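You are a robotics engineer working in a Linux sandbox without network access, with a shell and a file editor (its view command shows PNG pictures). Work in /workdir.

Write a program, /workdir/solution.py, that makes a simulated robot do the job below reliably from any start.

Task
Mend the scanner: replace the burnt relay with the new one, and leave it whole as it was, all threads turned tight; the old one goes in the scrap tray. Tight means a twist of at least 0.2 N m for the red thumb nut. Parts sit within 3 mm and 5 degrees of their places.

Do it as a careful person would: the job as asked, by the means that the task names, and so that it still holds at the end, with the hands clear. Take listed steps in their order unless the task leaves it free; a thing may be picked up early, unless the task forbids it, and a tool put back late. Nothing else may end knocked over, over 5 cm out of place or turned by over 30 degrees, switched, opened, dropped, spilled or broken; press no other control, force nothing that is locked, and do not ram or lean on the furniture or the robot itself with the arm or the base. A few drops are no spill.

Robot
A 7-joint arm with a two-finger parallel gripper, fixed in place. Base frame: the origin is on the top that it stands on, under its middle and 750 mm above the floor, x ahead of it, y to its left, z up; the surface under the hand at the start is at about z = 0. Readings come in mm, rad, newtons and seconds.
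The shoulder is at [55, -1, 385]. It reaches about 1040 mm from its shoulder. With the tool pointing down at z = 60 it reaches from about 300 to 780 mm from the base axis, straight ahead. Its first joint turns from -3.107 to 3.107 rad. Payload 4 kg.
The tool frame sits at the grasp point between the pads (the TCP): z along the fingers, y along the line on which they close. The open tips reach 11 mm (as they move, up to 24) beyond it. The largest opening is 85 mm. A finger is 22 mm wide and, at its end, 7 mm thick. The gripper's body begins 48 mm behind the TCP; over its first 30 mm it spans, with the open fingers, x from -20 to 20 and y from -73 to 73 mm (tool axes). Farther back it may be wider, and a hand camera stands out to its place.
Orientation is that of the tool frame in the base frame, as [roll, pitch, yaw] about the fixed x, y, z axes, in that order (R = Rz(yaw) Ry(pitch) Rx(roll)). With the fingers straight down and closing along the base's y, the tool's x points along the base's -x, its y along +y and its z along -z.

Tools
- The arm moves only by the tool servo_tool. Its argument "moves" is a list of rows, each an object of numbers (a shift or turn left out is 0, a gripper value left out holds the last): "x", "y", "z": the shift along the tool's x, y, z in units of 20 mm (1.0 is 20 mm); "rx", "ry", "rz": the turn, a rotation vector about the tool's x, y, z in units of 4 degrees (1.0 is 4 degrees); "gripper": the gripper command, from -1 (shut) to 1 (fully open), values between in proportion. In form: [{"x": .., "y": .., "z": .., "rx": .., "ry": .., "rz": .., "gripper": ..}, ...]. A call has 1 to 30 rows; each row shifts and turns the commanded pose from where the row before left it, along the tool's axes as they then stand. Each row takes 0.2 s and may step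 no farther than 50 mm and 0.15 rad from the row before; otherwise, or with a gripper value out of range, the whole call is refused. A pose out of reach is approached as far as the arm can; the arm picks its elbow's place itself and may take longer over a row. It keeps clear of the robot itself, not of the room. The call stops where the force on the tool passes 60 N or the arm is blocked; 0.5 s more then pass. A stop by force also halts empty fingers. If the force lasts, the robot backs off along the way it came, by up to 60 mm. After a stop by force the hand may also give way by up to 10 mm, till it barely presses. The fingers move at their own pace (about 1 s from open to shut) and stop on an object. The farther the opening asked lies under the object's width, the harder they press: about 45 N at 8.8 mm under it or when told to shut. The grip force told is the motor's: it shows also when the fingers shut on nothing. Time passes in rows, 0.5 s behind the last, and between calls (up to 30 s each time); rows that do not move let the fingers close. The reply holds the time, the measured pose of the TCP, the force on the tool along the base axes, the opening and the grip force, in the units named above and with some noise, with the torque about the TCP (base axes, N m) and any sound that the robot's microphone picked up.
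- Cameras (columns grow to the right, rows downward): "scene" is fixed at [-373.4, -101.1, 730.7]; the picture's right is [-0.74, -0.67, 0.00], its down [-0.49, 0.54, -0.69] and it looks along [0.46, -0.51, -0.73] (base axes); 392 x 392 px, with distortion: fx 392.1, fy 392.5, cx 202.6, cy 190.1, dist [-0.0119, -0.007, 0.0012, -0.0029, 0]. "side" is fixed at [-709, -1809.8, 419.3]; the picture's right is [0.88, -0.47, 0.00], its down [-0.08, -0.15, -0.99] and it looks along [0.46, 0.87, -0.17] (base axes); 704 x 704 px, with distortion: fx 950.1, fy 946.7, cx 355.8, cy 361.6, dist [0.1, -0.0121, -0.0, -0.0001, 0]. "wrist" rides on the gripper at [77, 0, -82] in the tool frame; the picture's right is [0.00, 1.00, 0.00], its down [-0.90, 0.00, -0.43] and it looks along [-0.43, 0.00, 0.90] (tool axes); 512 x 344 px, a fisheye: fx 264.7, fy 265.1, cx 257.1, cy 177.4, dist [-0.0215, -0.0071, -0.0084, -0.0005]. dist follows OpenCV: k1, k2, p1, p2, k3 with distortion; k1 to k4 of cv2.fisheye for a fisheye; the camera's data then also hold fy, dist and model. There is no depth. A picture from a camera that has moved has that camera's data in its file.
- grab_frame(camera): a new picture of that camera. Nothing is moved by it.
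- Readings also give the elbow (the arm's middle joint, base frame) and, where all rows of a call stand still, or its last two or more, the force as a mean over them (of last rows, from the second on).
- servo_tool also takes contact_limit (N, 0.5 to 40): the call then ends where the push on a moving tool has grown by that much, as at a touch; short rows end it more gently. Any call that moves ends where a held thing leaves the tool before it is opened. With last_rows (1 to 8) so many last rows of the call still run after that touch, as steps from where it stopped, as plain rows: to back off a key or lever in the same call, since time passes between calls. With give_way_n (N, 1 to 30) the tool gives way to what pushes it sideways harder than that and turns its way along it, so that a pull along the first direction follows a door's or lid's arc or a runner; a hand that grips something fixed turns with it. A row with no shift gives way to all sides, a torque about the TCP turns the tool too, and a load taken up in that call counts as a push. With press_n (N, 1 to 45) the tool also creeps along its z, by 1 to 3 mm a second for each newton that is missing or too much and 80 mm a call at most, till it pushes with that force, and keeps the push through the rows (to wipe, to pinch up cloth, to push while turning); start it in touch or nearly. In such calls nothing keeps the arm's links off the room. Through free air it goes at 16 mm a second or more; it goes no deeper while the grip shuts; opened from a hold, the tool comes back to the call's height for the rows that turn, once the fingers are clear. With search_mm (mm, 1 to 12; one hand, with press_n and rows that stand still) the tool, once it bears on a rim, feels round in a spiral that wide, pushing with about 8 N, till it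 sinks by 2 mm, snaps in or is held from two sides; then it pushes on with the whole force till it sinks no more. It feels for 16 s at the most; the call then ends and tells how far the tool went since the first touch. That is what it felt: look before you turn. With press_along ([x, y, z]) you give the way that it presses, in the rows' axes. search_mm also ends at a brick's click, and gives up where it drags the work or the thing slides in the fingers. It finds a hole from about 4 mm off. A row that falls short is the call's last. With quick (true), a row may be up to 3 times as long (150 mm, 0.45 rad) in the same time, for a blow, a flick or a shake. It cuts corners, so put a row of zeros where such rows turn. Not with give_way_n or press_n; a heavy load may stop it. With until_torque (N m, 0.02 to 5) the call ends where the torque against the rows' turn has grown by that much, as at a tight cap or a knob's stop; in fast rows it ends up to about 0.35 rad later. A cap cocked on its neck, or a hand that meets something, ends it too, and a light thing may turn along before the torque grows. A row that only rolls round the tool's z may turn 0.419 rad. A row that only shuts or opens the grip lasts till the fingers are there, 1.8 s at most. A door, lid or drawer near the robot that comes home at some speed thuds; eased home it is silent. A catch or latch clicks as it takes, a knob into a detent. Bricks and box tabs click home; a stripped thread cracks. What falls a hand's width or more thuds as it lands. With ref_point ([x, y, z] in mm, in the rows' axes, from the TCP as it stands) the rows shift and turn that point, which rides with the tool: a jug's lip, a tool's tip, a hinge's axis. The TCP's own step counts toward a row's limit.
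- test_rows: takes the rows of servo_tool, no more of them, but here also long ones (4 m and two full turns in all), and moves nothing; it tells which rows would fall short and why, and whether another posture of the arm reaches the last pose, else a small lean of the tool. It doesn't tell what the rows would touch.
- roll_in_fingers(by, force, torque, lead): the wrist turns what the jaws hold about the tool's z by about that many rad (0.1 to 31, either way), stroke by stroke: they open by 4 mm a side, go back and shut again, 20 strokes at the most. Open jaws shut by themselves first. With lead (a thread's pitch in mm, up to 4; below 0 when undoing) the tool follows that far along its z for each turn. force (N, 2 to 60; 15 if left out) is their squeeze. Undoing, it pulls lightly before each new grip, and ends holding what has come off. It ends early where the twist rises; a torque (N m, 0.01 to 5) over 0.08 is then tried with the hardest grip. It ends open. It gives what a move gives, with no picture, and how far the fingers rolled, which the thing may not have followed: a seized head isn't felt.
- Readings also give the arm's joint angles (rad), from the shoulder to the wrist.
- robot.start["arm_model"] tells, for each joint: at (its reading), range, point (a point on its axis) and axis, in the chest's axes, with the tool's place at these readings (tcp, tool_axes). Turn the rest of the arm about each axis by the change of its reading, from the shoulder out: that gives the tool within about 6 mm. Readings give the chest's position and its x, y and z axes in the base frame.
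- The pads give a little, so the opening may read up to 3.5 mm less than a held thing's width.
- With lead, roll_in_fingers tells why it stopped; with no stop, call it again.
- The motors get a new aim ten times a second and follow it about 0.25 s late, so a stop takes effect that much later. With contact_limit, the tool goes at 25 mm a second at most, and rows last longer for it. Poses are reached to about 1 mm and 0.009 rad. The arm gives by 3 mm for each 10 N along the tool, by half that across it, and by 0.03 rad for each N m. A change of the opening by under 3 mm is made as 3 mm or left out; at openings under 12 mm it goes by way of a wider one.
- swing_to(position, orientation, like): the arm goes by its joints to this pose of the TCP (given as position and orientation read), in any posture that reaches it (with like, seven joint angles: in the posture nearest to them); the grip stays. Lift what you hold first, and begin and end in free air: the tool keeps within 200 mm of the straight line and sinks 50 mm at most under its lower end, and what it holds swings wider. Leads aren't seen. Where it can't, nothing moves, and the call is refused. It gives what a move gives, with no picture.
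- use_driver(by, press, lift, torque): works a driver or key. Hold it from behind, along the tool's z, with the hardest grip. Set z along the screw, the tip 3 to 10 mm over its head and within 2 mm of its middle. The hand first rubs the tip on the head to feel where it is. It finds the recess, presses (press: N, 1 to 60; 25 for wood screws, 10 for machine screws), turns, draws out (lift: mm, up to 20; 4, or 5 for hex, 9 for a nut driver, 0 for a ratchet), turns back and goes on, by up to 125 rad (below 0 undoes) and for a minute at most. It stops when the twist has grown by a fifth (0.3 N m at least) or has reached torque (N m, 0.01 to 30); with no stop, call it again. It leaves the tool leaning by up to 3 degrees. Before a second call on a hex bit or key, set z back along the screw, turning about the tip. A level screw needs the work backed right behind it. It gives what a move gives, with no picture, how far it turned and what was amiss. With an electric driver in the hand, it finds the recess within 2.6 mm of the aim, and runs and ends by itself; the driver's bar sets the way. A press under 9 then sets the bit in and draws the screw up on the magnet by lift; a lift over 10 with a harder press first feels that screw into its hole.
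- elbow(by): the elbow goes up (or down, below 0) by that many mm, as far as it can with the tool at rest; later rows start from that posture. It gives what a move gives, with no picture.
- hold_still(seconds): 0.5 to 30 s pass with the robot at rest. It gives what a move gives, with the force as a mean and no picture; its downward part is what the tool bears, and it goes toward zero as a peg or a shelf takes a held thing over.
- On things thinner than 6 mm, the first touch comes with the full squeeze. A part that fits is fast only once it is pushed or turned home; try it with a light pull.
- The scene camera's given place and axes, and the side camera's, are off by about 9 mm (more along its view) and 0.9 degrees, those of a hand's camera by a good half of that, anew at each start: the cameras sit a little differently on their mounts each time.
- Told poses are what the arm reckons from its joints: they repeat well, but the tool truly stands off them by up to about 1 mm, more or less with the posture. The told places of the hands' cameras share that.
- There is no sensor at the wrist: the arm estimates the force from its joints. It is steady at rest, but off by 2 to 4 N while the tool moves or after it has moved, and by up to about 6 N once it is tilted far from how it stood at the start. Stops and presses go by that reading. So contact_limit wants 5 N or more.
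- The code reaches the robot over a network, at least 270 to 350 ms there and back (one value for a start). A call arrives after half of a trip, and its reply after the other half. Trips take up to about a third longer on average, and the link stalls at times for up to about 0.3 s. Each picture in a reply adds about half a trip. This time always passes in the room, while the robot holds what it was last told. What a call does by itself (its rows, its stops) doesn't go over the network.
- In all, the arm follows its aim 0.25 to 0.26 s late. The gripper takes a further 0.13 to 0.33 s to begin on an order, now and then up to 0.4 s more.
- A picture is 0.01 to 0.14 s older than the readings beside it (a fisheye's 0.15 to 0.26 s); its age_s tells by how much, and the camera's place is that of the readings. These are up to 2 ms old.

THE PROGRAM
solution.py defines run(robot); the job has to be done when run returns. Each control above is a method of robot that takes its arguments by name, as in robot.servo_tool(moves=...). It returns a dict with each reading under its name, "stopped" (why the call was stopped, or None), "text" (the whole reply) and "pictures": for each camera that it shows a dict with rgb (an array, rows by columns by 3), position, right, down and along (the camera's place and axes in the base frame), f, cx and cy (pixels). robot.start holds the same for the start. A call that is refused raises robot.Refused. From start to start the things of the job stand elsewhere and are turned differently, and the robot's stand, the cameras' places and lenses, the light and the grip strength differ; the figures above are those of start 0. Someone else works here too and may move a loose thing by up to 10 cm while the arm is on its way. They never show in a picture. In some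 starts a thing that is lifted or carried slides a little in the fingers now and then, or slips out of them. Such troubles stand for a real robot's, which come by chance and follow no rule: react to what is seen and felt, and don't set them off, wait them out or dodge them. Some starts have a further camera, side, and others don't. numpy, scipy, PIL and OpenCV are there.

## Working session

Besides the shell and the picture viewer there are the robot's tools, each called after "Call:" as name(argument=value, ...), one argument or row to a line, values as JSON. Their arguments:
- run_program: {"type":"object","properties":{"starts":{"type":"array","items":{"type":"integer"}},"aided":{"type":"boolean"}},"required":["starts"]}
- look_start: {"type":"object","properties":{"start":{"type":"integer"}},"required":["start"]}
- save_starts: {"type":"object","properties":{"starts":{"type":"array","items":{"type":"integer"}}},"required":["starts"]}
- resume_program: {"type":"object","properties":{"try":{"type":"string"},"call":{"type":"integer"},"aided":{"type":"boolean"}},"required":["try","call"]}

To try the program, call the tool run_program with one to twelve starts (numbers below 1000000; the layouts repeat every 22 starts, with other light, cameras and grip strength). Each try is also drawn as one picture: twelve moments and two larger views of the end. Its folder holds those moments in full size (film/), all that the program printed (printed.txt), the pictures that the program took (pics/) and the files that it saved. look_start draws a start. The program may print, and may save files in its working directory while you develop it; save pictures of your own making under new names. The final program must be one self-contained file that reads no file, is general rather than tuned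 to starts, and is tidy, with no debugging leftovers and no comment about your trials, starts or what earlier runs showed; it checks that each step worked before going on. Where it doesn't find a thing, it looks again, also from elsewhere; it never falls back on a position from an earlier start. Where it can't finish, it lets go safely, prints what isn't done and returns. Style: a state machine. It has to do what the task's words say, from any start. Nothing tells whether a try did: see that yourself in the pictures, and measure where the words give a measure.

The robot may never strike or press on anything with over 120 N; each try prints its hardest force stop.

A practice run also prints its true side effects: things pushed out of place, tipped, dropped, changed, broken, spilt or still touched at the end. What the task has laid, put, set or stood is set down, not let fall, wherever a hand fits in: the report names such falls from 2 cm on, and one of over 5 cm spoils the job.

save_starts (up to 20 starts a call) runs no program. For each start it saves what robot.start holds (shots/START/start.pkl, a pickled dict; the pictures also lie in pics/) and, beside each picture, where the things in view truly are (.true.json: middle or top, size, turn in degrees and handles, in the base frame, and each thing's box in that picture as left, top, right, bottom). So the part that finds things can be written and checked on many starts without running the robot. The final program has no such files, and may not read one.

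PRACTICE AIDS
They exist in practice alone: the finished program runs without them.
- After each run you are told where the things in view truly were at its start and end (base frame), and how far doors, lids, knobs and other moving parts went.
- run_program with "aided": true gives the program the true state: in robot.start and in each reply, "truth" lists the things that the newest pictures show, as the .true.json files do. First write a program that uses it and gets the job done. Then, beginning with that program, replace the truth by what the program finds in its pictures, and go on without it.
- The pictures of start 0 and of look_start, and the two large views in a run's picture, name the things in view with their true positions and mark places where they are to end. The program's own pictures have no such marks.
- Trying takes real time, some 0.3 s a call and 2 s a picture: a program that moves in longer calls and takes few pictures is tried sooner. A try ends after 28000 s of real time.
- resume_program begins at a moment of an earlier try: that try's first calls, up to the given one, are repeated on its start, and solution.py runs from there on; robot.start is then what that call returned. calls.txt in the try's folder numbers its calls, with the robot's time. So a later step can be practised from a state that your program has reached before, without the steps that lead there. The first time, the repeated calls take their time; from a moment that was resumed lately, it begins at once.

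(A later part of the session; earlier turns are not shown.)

Call:
run_program(
  starts=[529,513,514,515,516,517,518,519,520,521],
)

```text
start 529: the program ran to its end; ended at 1484 s after 667 calls; force stops 0; side effects: none; picture: runs/057_start529/film.png
truly, at the start (base frame, mm): relay scanner middle [70.0, 316.0, 54.0], turned 29.0 degrees; orange hold-down bar middle [70.0, 316.0, 63.0], turned 29.0 degrees; driver board middle [70.0, 316.0, 81.0], turned 29.0 degrees; shield plate middle [70.0, 316.0, 101.0], turned 29.0 degrees; blue relay middle [22.0, 290.0, 39.0], turned 29.0 degrees; blue relay middle [54.0, 307.0, 39.0], turned 29.0 degrees; new relay middle [228.0, 758.0, 8.0], turned -151.0 degrees; blue relay middle [117.0, 342.0, 39.0], turned 29.0 degrees; red thumb nut middle [-8.0, 274.0, 103.0], turned 29.0 degrees; red thumb nut middle [147.0, 358.0, 103.0], turned 29.0 degrees; burnt relay middle [85.0, 325.0, 39.0], turned 29.0 degrees; scrap tray top [2.0, 546.0, 4.0], turned -75.0 degrees; relay holder middle [150.0, 564.0, 8.0], turned 72.0 degrees; scrap tray middle [2.0, 546.0, 15.0], turned -75.0 degrees; scanner leaflet middle [-181.0, 563.0, 133.0], turned 90.0 degrees
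truly, at the end (base frame, mm): relay scanner middle [70.0, 316.0, 54.0], turned 29.0 degrees; orange hold-down bar middle [69.0, 315.0, 63.0], turned 29.0 degrees; driver board middle [71.0, 316.0, 81.0], turned 29.0 degrees; shield plate middle [70.0, 316.0, 101.0], turned 29.0 degrees; blue relay middle [23.0, 290.0, 39.0], turned 29.0 degrees; blue relay middle [54.0, 307.0, 39.0], turned 29.0 degrees; new relay middle [86.0, 325.0, 39.0], turned 29.0 degrees; blue relay middle [117.0, 342.0, 39.0], turned 29.0 degrees; red thumb nut middle [-7.0, 273.0, 103.0], turned -57.0 degrees; red thumb nut middle [147.0, 358.0, 103.0], turned 55.0 degrees; burnt relay middle [3.0, 548.0, 20.0], turned 96.0 degrees; scrap tray top [2.0, 546.0, 4.0], turned -75.0 degrees; scrap tray middle [2.0, 546.0, 15.0], turned -75.0 degrees; relay holder middle [150.0, 564.0, 8.0], turned 72.0 degrees; scanner leaflet middle [-181.0, 563.0, 133.0], turned 90.0 degrees
Done: the new relay is in, the scanner is closed and the burnt relay is in the scrap tray.

start 513: the program ran to its end; ended at 1447 s after 546 calls; force stops 0; side effects: none; picture: runs/057_start513/film.png
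truly, at the start (base frame, mm): relay scanner middle [355.0, 116.0, 54.0], turned -14.0 degrees; orange hold-down bar middle [355.0, 116.0, 63.0], turned -14.0 degrees; driver board middle [355.0, 116.0, 81.0], turned -14.0 degrees; shield plate middle [355.0, 116.0, 101.0], turned -14.0 degrees; blue relay middle [302.0, 129.0, 39.0], turned -14.0 degrees; blue relay middle [337.0, 120.0, 39.0], turned -14.0 degrees; new relay middle [619.0, 343.0, 8.0], turned -106.0 degrees; blue relay middle [407.0, 102.0, 39.0], turned -14.0 degrees; red thumb nut middle [270.0, 137.0, 103.0], turned -14.0 degrees; red thumb nut middle [440.0, 94.0, 103.0], turned -14.0 degrees; burnt relay middle [372.0, 111.0, 39.0], turned -14.0 degrees; scrap tray top [433.0, 322.0, 4.0], turned 47.0 degrees
truly, at the end (base frame, mm): relay scanner middle [355.0, 116.0, 54.0], turned -14.0 degrees; orange hold-down bar middle [355.0, 116.0, 63.0], turned -15.0 degrees; driver board middle [354.0, 116.0, 81.0], turned -15.0 degrees; shield plate middle [355.0, 116.0, 101.0], turned -14.0 degrees; blue relay middle [303.0, 129.0, 39.0], turned -14.0 degrees; blue relay middle [337.0, 120.0, 39.0], turned -14.0 degrees; new relay middle [372.0, 111.0, 39.0], turned -14.0 degrees; blue relay middle [407.0, 102.0, 39.0], turned -14.0 degrees; red thumb nut middle [270.0, 137.0, 103.0], turned -8.0 degrees; red thumb nut middle [440.0, 94.0, 103.0], turned -51.0 degrees; burnt relay middle [433.0, 322.0, 20.0], turned 41.0 degrees; scrap tray top [433.0, 322.0, 4.0], turned 47.0 degrees; scrap tray middle [433.0, 322.0, 15.0], turned 47.0 degrees; scanner leaflet middle [254.0, 430.0, 133.0], turned 46.0 degrees; relay holder middle [566.0, 408.0, 8.0], turned 26.0 degrees
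lift_off: the driver board slipped out of the fingers
Done: the new relay is in, the scanner is closed and the burnt relay is in the scrap tray.

start 514: the program ran to its end; ended at 1262 s after 512 calls; force stops 0; side effects: none; picture: runs/057_start514/film.png
truly, at the start (base frame, mm): relay scanner middle [401.0, -143.0, 54.0], turned -22.0 degrees; orange hold-down bar middle [401.0, -143.0, 63.0], turned -22.0 degrees; driver board middle [401.0, -143.0, 81.0], turned -22.0 degrees; shield plate middle [401.0, -143.0, 101.0], turned -22.0 degrees; blue relay middle [351.0, -123.0, 39.0], turned -22.0 degrees; blue relay middle [384.0, -137.0, 39.0], turned -22.0 degrees; new relay middle [484.0, -3.0, 8.0], turned -2.0 degrees; blue relay middle [451.0, -164.0, 39.0], turned -22.0 degrees; red thumb nut middle [319.0, -110.0, 103.0], turned -22.0 degrees; red thumb nut middle [482.0, -177.0, 103.0], turned -22.0 degrees; burnt relay middle [417.0, -150.0, 39.0], turned -22.0 degrees; scrap tray top [633.0, -29.0, 4.0], turned -2.0 degrees; scanner leaflet middle [370.0, 163.0, 133.0], turned -1.0 degrees; scrap tray middle [633.0, -29.0, 15.0], turned -2.0 degrees
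truly, at the end (base frame, mm): relay scanner middle [401.0, -143.0, 54.0], turned -22.0 degrees; orange hold-down bar middle [401.0, -144.0, 63.0], turned -22.0 degrees; driver board middle [401.0, -144.0, 81.0], turned -22.0 degrees; shield plate middle [401.0, -144.0, 101.0], turned -22.0 degrees; blue relay middle [351.0, -123.0, 39.0], turned -22.0 degrees; blue relay middle [384.0, -137.0, 39.0], turned -22.0 degrees; new relay middle [417.0, -150.0, 39.0], turned -23.0 degrees; blue relay middle [451.0, -164.0, 39.0], turned -22.0 degrees; red thumb nut middle [319.0, -110.0, 103.0], turned -48.0 degrees; red thumb nut middle [482.0, -177.0, 103.0], turned -30.0 degrees; burnt relay middle [633.0, -30.0, 20.0], turned -3.0 degrees; scrap tray top [633.0, -29.0, 4.0], turned -2.0 degrees; scanner leaflet middle [370.0, 163.0, 133.0], turned -1.0 degrees; scrap tray middle [633.0, -29.0, 15.0], turned -2.0 degrees; relay holder middle [711.0, -155.0, 8.0], turned 6.0 degrees
fetch: the fingers did not get down round the driver board
Done: the new relay is in, the scanner is closed and the burnt relay is in the scrap tray.

start 515: the program ran to its end; ended at 1273 s after 485 calls; force stops 0; side effects: none; picture: runs/057_start515/film.png
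truly, at the start (base frame, mm): relay scanner middle [280.0, 368.0, 54.0], turned -10.0 degrees; orange hold-down bar middle [280.0, 368.0, 63.0], turned -10.0 degrees; driver board middle [280.0, 368.0, 81.0], turned -10.0 degrees; shield plate middle [280.0, 368.0, 101.0], turned -10.0 degrees; blue relay middle [227.0, 377.0, 39.0], turned -10.0 degrees; blue relay middle [262.0, 371.0, 39.0], turned -10.0 degrees; new relay middle [508.0, 443.0, 13.0], turned -56.0 degrees; blue relay middle [333.0, 359.0, 39.0], turned -10.0 degrees; red thumb nut middle [193.0, 383.0, 103.0], turned -10.0 degrees; red thumb nut middle [366.0, 353.0, 103.0], turned -10.0 degrees; burnt relay middle [297.0, 365.0, 39.0], turned -10.0 degrees; scrap tray top [414.0, 573.0, 4.0], turned 52.0 degrees
truly, at the end (base frame, mm): relay scanner middle [280.0, 368.0, 54.0], turned -10.0 degrees; orange hold-down bar middle [279.0, 367.0, 63.0], turned -10.0 degrees; driver board middle [280.0, 367.0, 81.0], turned -10.0 degrees; shield plate middle [279.0, 368.0, 101.0], turned -10.0 degrees; blue relay middle [226.0, 377.0, 39.0], turned -10.0 degrees; blue relay middle [262.0, 371.0, 39.0], turned -10.0 degrees; new relay middle [297.0, 365.0, 39.0], turned -10.0 degrees; blue relay middle [333.0, 359.0, 39.0], turned -10.0 degrees; red thumb nut middle [193.0, 383.0, 103.0], turned -5.0 degrees; red thumb nut middle [366.0, 353.0, 103.0], turned -8.0 degrees; burnt relay middle [414.0, 572.0, 20.0], turned 58.0 degrees; scrap tray top [414.0, 573.0, 4.0], turned 52.0 degrees; scanner leaflet middle [92.0, 541.0, 133.0], turned 43.0 degrees; relay holder middle [474.0, 464.0, 8.0], turned 34.0 degrees; scrap tray middle [414.0, 573.0, 15.0], turned 52.0 degrees
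Done: the new relay is in, the scanner is closed and the burnt relay is in the scrap tray.

start 516: the program ran to its end; ended at 1198 s after 482 calls; force stops 0; side effects: none; picture: runs/057_start516/film.png
truly, at the start (base frame, mm): relay scanner middle [340.0, 82.0, 54.0], turned 69.0 degrees; orange hold-down bar middle [340.0, 82.0, 63.0], turned 69.0 degrees; driver board middle [340.0, 82.0, 81.0], turned 69.0 degrees; shield plate middle [340.0, 82.0, 101.0], turned 69.0 degrees; blue relay middle [321.0, 32.0, 39.0], turned 69.0 degrees; blue relay middle [334.0, 65.0, 39.0], turned 69.0 degrees; new relay middle [516.0, 278.0, 8.0], turned -58.0 degrees; blue relay middle [359.0, 133.0, 39.0], turned 69.0 degrees; red thumb nut middle [309.0, 0.0, 103.0], turned 69.0 degrees; red thumb nut middle [371.0, 165.0, 103.0], turned 69.0 degrees; burnt relay middle [346.0, 99.0, 39.0], turned 69.0 degrees; scrap tray top [556.0, 438.0, 4.0], turned 27.0 degrees
truly, at the end (base frame, mm): relay scanner middle [340.0, 82.0, 54.0], turned 69.0 degrees; orange hold-down bar middle [340.0, 82.0, 63.0], turned 69.0 degrees; driver board middle [341.0, 83.0, 81.0], turned 69.0 degrees; shield plate middle [340.0, 83.0, 101.0], turned 70.0 degrees; blue relay middle [321.0, 32.0, 39.0], turned 69.0 degrees; blue relay middle [334.0, 66.0, 39.0], turned 69.0 degrees; new relay middle [346.0, 99.0, 39.0], turned -110.0 degrees; blue relay middle [359.0, 133.0, 39.0], turned 69.0 degrees; red thumb nut middle [309.0, 0.0, 103.0], turned 91.0 degrees; red thumb nut middle [371.0, 165.0, 103.0], turned 70.0 degrees; burnt relay middle [556.0, 438.0, 20.0], turned 42.0 degrees; scrap tray top [556.0, 438.0, 4.0], turned 27.0 degrees; scanner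 leaflet middle [237.0, 395.0, 133.0], turned 50.0 degrees; relay holder middle [629.0, 260.0, 8.0], turned 9.0 degrees
Done: the new relay is in, the scanner is closed and the burnt relay is in the scrap tray.

start 517: the program ran to its end; ended at 1428 s after 558 calls; force stops 0; side effects: none; picture: runs/057_start517/film.png
truly, at the start (base frame, mm): relay scanner middle [489.0, 167.0, 54.0], turned 61.0 degrees; orange hold-down bar middle [489.0, 167.0, 63.0], turned 61.0 degrees; driver board middle [489.0, 167.0, 81.0], turned 61.0 degrees; shield plate middle [489.0, 167.0, 101.0], turned 61.0 degrees; blue relay middle [463.0, 120.0, 39.0], turned 61.0 degrees; blue relay middle [480.0, 151.0, 39.0], turned 61.0 degrees; new relay middle [565.0, 467.0, 8.0], turned -19.0 degrees; blue relay middle [515.0, 214.0, 39.0], turned 61.0 degrees; red thumb nut middle [446.0, 90.0, 103.0], turned 61.0 degrees; red thumb nut middle [531.0, 244.0, 103.0], turned 61.0 degrees; burnt relay middle [497.0, 183.0, 39.0], turned 61.0 degrees; scrap tray top [449.0, 365.0, 4.0], turned -145.0 degrees; scanner leaflet middle [253.0, 415.0, 133.0], turned 44.0 degrees; scrap tray middle [449.0, 365.0, 15.0], turned -145.0 degrees
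truly, at the end (base frame, mm): relay scanner middle [489.0, 167.0, 54.0], turned 61.0 degrees; orange hold-down bar middle [489.0, 167.0, 63.0], turned 62.0 degrees; driver board middle [489.0, 168.0, 81.0], turned 61.0 degrees; shield plate middle [489.0, 168.0, 101.0], turned 61.0 degrees; blue relay middle [463.0, 120.0, 39.0], turned 61.0 degrees; blue relay middle [480.0, 151.0, 39.0], turned 61.0 degrees; new relay middle [498.0, 183.0, 39.0], turned 61.0 degrees; blue relay middle [515.0, 214.0, 39.0], turned 61.0 degrees; red thumb nut middle [446.0, 90.0, 103.0], turned -16.0 degrees; red thumb nut middle [531.0, 244.0, 103.0], turned 11.0 degrees; burnt relay middle [449.0, 365.0, 20.0], turned 43.0 degrees; scrap tray top [449.0, 365.0, 4.0], turned -145.0 degrees; scrap tray middle [449.0, 365.0, 15.0], turned -145.0 degrees; relay holder middle [684.0, 319.0, 8.0], turned 56.0 degrees; scanner leaflet middle [253.0, 415.0, 133.0], turned 44.0 degrees
fetch: the new relay is no longer where it was
Done: the new relay is in, the scanner is closed and the burnt relay is in the scrap tray.

start 518: the program ran to its end; ended at 1227 s after 480 calls; force stops 0; side effects: none; picture: runs/057_start518/film.png
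truly, at the start (base frame, mm): relay scanner middle [417.0, 147.0, 54.0], turned 72.0 degrees; orange hold-down bar middle [417.0, 147.0, 63.0], turned 72.0 degrees; driver board middle [417.0, 147.0, 81.0], turned 72.0 degrees; shield plate middle [417.0, 147.0, 101.0], turned 72.0 degrees; blue relay middle [400.0, 96.0, 39.0], turned 72.0 degrees; blue relay middle [412.0, 130.0, 39.0], turned 72.0 degrees; new relay middle [402.0, 364.0, 8.0], turned 65.0 degrees; blue relay middle [434.0, 199.0, 39.0], turned 72.0 degrees; red thumb nut middle [390.0, 64.0, 103.0], turned 72.0 degrees; red thumb nut middle [445.0, 231.0, 103.0], turned 72.0 degrees; burnt relay middle [423.0, 164.0, 39.0], turned 72.0 degrees; scrap tray top [546.0, 421.0, 4.0], turned 155.0 degrees; relay holder middle [671.0, 281.0, 8.0], turned 57.0 degrees
truly, at the end (base frame, mm): relay scanner middle [417.0, 148.0, 54.0], turned 72.0 degrees; orange hold-down bar middle [417.0, 148.0, 63.0], turned 72.0 degrees; driver board middle [418.0, 148.0, 81.0], turned 72.0 degrees; shield plate middle [418.0, 148.0, 101.0], turned 72.0 degrees; blue relay middle [400.0, 96.0, 39.0], turned 72.0 degrees; blue relay middle [412.0, 130.0, 39.0], turned 72.0 degrees; new relay middle [423.0, 165.0, 39.0], turned 71.0 degrees; blue relay middle [434.0, 199.0, 39.0], turned 72.0 degrees; red thumb nut middle [389.0, 64.0, 103.0], turned 76.0 degrees; red thumb nut middle [445.0, 231.0, 103.0], turned 24.0 degrees; burnt relay middle [546.0, 421.0, 20.0], turned 41.0 degrees; scrap tray top [547.0, 421.0, 4.0], turned 155.0 degrees; scanner leaflet middle [265.0, 448.0, 133.0], turned 45.0 degrees; relay holder middle [671.0, 281.0, 8.0], turned 57.0 degrees; scrap tray middle [547.0, 421.0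, 15.0], turned 155.0 degrees
Done: the new relay is in, the scanner is closed and the burnt relay is in the scrap tray.

start 519: the program ran to its end; ended at 1299 s after 518 calls; force stops 0; side effects: none; picture: runs/057_start519/film.png
truly, at the start (base frame, mm): relay scanner middle [450.0, -137.0, 54.0], turned -29.0 degrees; orange hold-down bar middle [450.0, -137.0, 63.0], turned -29.0 degrees; driver board middle [450.0, -137.0, 81.0], turned -29.0 degrees; shield plate middle [450.0, -137.0, 101.0], turned -29.0 degrees; blue relay middle [403.0, -110.0, 39.0], turned -29.0 degrees; blue relay middle [435.0, -128.0, 39.0], turned -29.0 degrees; new relay middle [624.0, -107.0, 8.0], turned 80.0 degrees; blue relay middle [497.0, -163.0, 39.0], turned -29.0 degrees; red thumb nut middle [374.0, -93.0, 103.0], turned -29.0 degrees; red thumb nut middle [527.0, -180.0, 103.0], turned -29.0 degrees; burnt relay middle [466.0, -145.0, 39.0], turned -29.0 degrees; scrap tray top [737.0, -85.0, 4.0], turned 15.0 degrees
truly, at the end (base frame, mm): relay scanner middle [450.0, -137.0, 54.0], turned -29.0 degrees; orange hold-down bar middle [450.0, -137.0, 63.0], turned -29.0 degrees; driver board middle [451.0, -137.0, 81.0], turned -29.0 degrees; shield plate middle [450.0, -138.0, 101.0], turned -29.0 degrees; blue relay middle [403.0, -111.0, 39.0], turned -29.0 degrees; blue relay middle [434.0, -128.0, 39.0], turned -29.0 degrees; new relay middle [466.0, -145.0, 39.0], turned -29.0 degrees; blue relay middle [497.0, -163.0, 39.0], turned -29.0 degrees; red thumb nut middle [373.0, -94.0, 103.0], turned -15.0 degrees; red thumb nut middle [527.0, -180.0, 103.0], turned -78.0 degrees; burnt relay middle [738.0, -85.0, 20.0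], turned -7.0 degrees; scrap tray top [737.0, -85.0, 4.0], turned 15.0 degrees; scanner leaflet middle [480.0, 113.0, 133.0], turned 1.0 degrees; relay holder middle [672.0, -223.0, 8.0], turned 31.0 degrees; scrap tray middle [737.0, -85.0, 15.0], turned 15.0 degrees
Done: the new relay is in, the scanner is closed and the burnt relay is in the scrap tray.

start 520: the program ran to its end; ended at 1289 s after 498 calls; force stops 0; side effects: none; picture: runs/057_start520/film.png
truly, at the start (base frame, mm): relay scanner middle [330.0, 304.0, 54.0], turned 46.0 degrees; orange hold-down bar middle [330.0, 304.0, 63.0], turned 46.0 degrees; driver board middle [330.0, 304.0, 81.0], turned 46.0 degrees; shield plate middle [330.0, 304.0, 101.0], turned 46.0 degrees; blue relay middle [293.0, 264.0, 39.0], turned 46.0 degrees; blue relay middle [318.0, 290.0, 39.0], turned 46.0 degrees; new relay middle [511.0, 381.0, 8.0], turned 0.0 degrees; blue relay middle [367.0, 343.0, 39.0], turned 46.0 degrees; red thumb nut middle [269.0, 240.0, 103.0], turned 46.0 degrees; red thumb nut middle [391.0, 367.0, 103.0], turned 46.0 degrees; burnt relay middle [342.0, 317.0, 39.0], turned 46.0 degrees; scrap tray top [452.0, 517.0, 4.0], turned -46.0 degrees; scanner leaflet middle [120.0, 425.0, 133.0], turned 43.0 degrees; scrap tray middle [452.0, 517.0, 15.0], turned -46.0 degrees
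truly, at the end (base frame, mm): relay scanner middle [330.0, 303.0, 54.0], turned 47.0 degrees; orange hold-down bar middle [330.0, 303.0, 63.0], turned 47.0 degrees; driver board middle [330.0, 303.0, 81.0], turned 47.0 degrees; shield plate middle [330.0, 304.0, 101.0], turned 46.0 degrees; blue relay middle [293.0, 264.0, 39.0], turned 47.0 degrees; blue relay middle [318.0, 290.0, 39.0], turned 47.0 degrees; new relay middle [343.0, 316.0, 39.0], turned 47.0 degrees; blue relay middle [367.0, 343.0, 39.0], turned 47.0 degrees; red thumb nut middle [270.0, 239.0, 103.0], turned 19.0 degrees; red thumb nut middle [390.0, 367.0, 103.0], turned 0.0 degrees; burnt relay middle [452.0, 517.0, 20.0], turned 53.0 degrees; scrap tray top [452.0, 517.0, 4.0], turned -46.0 degrees; scanner leaflet middle [120.0, 425.0, 133.0], turned 43.0 degrees; scrap tray middle [452.0, 517.0, 15.0], turned -46.0 degrees; relay holder middle [598.0, 342.0, 8.0], turned 52.0 degrees
Done: the new relay is in, the scanner is closed and the burnt relay is in the scrap tray.

start 521: the program ran to its end; ended at 1374 s after 527 calls; force stops 0; side effects: none; picture: runs/057_start521/film.png
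truly, at the start (base frame, mm): relay scanner middle [260.0, 297.0, 54.0], turned 132.0 degrees; orange hold-down bar middle [260.0, 297.0, 63.0], turned 132.0 degrees; driver board middle [260.0, 297.0, 81.0], turned 132.0 degrees; shield plate middle [260.0, 297.0, 101.0], turned 132.0 degrees; blue relay middle [296.0, 257.0, 39.0], turned 132.0 degrees; blue relay middle [272.0, 284.0, 39.0], turned 132.0 degrees; new relay middle [321.0, 632.0, 8.0], turned 56.0 degrees; blue relay middle [224.0, 337.0, 39.0], turned 132.0 degrees; red thumb nut middle [319.0, 232.0, 103.0], turned 132.0 degrees; red thumb nut middle [201.0, 363.0, 103.0], turned 132.0 degrees; burnt relay middle [248.0, 311.0, 39.0], turned 132.0 degrees; scrap tray top [203.0, 510.0, 4.0], turned -163.0 degrees
truly, at the end (base frame, mm): relay scanner middle [260.0, 297.0, 54.0], turned 132.0 degrees; orange hold-down bar middle [259.0, 297.0, 63.0], turned 132.0 degrees; driver board middle [260.0, 298.0, 81.0], turned 132.0 degrees; shield plate middle [260.0, 298.0, 101.0], turned 132.0 degrees; blue relay middle [296.0, 257.0, 39.0], turned 132.0 degrees; blue relay middle [272.0, 284.0, 39.0], turned 132.0 degrees; new relay middle [248.0, 311.0, 39.0], turned 132.0 degrees; blue relay middle [223.0, 337.0, 39.0], turned 132.0 degrees; red thumb nut middle [319.0, 232.0, 103.0], turned 111.0 degrees; red thumb nut middle [201.0, 363.0, 103.0], turned 109.0 degrees; burnt relay middle [202.0, 510.0, 20.0], turned 75.0 degrees; scrap tray top [203.0, 510.0, 4.0], turned -163.0 degrees; scrap tray middle [203.0, 510.0, 15.0], turned -163.0 degrees; scanner leaflet middle [13.0, 482.0, 133.0], turned 91.0 degrees
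fetch: the hold-down bar is no longer where it was
Done: the new relay is in, the scanner is closed and the burnt relay is in the scrap tray.
```

View /workdir/runs/057_start529/film.png

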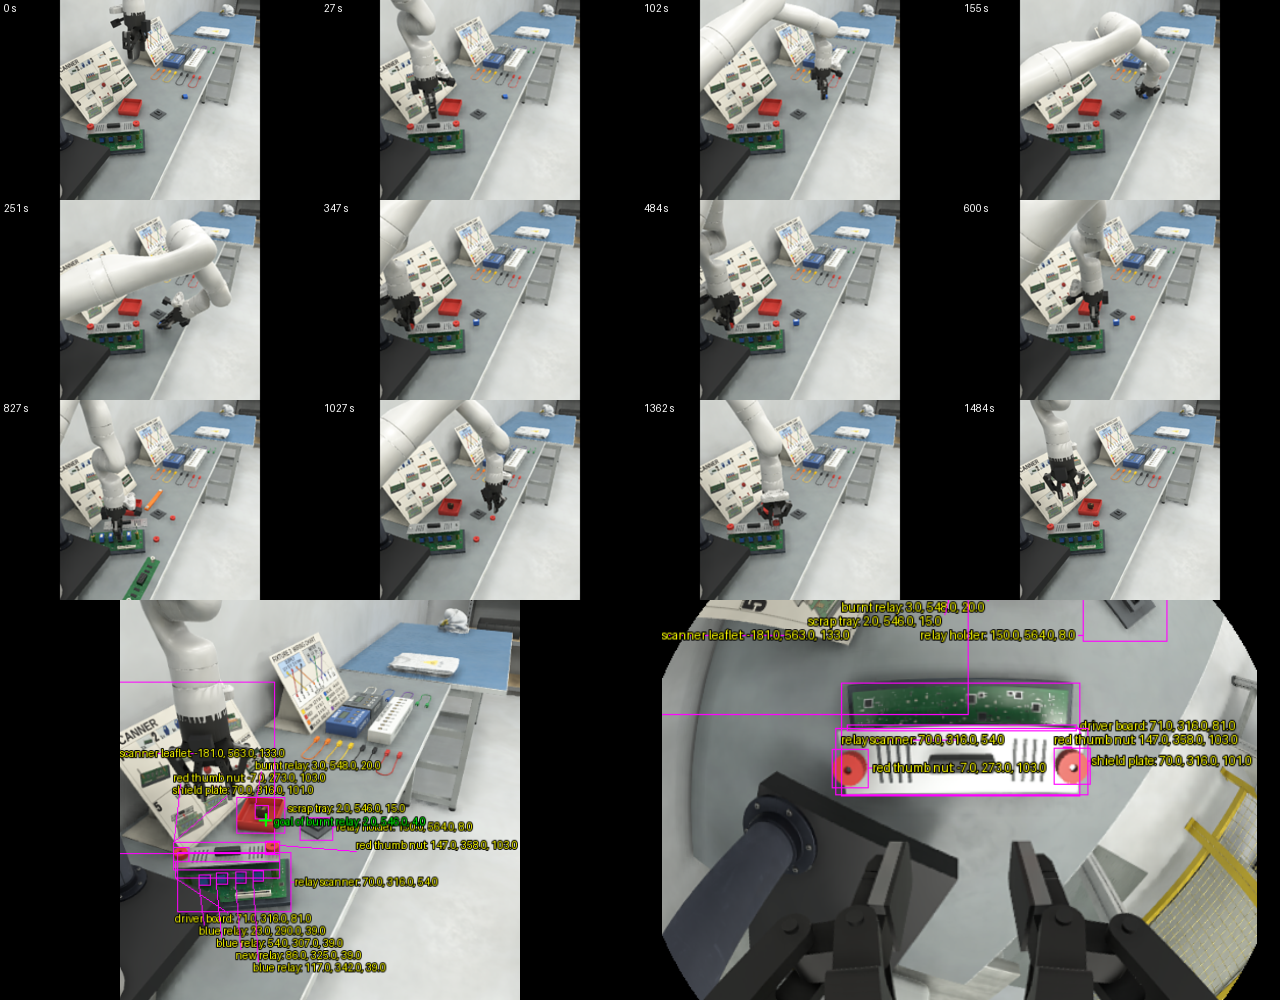

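View /workdir/runs/057_start514/film.png

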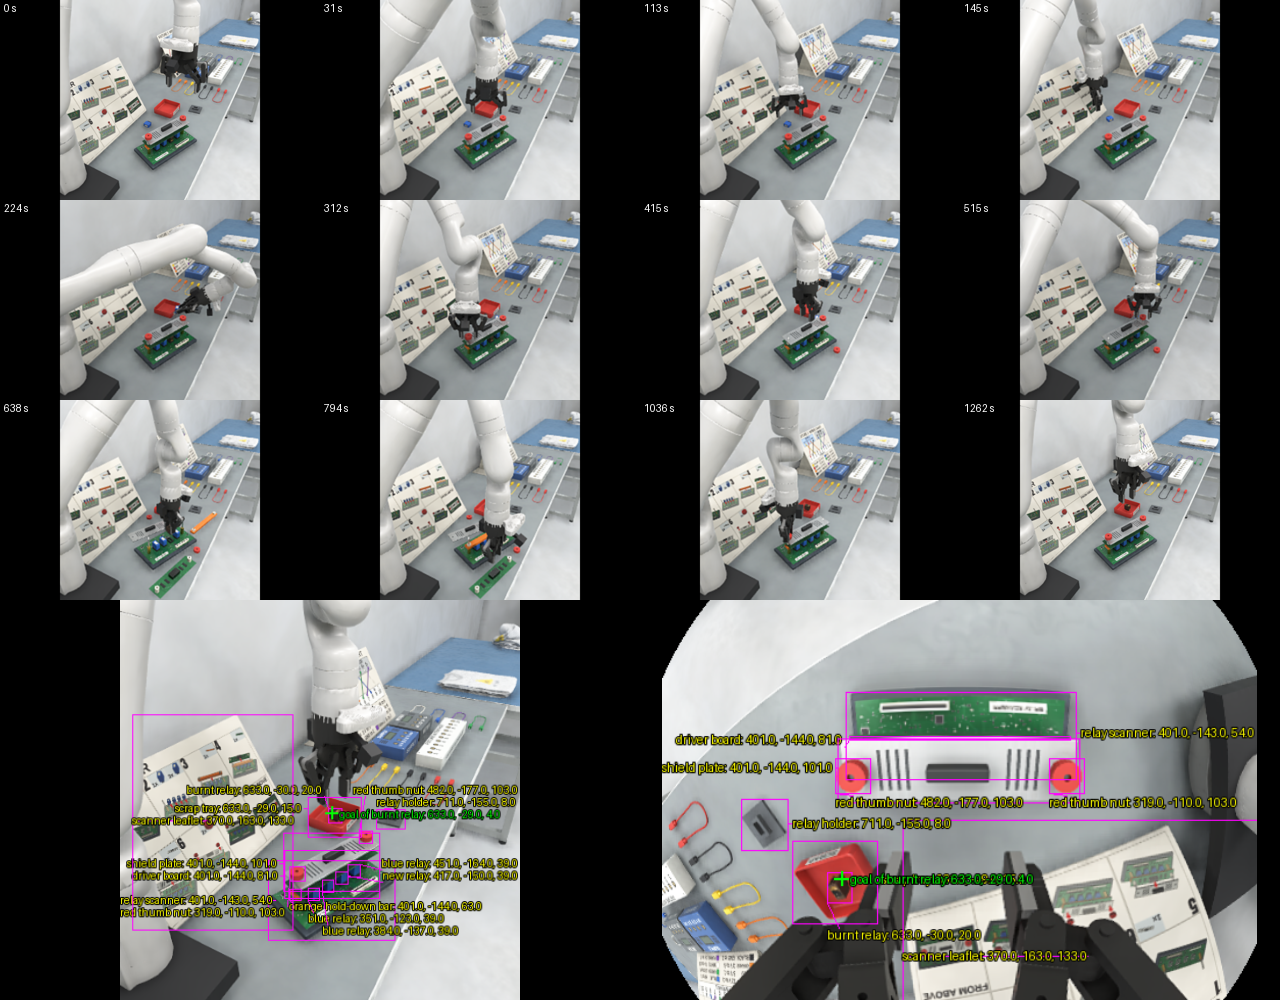

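View /workdir/runs/057_start513/film.png

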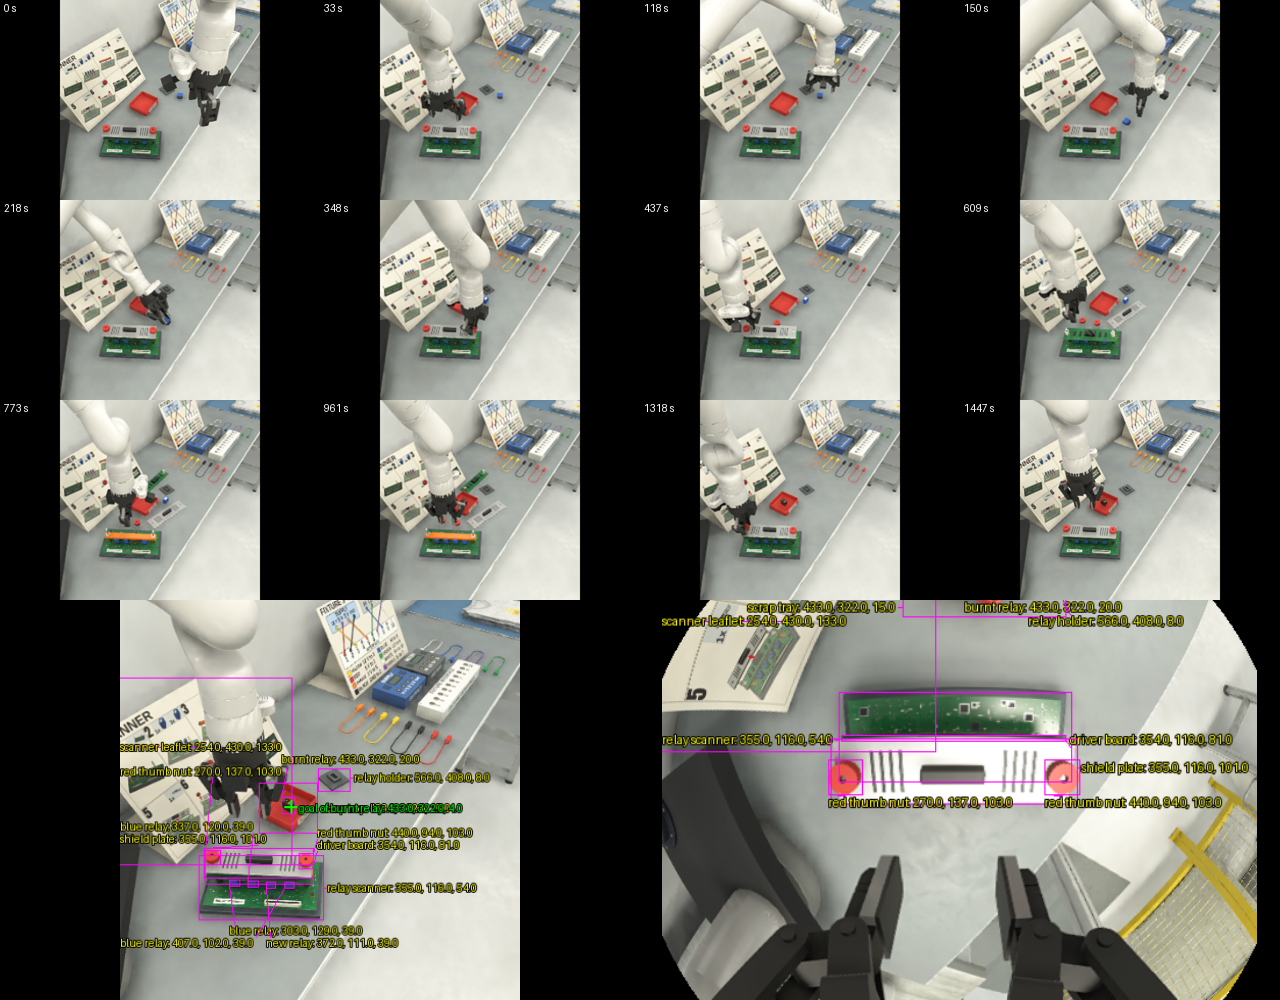

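```bash
cd /workdir; cmp solution.py runs/057_start529/solution.py && echo same file; grep -il "leant" runs/057_*/*.txt; ls runs/057_start514; grep -c . solution.py; grep -n -i "start [0-9]\|trial\|debug\|pickle\|TODO" solution.py
```

```text
same file
calls.txt
film
film.png
pics
printed.txt
solution.py
1685
```

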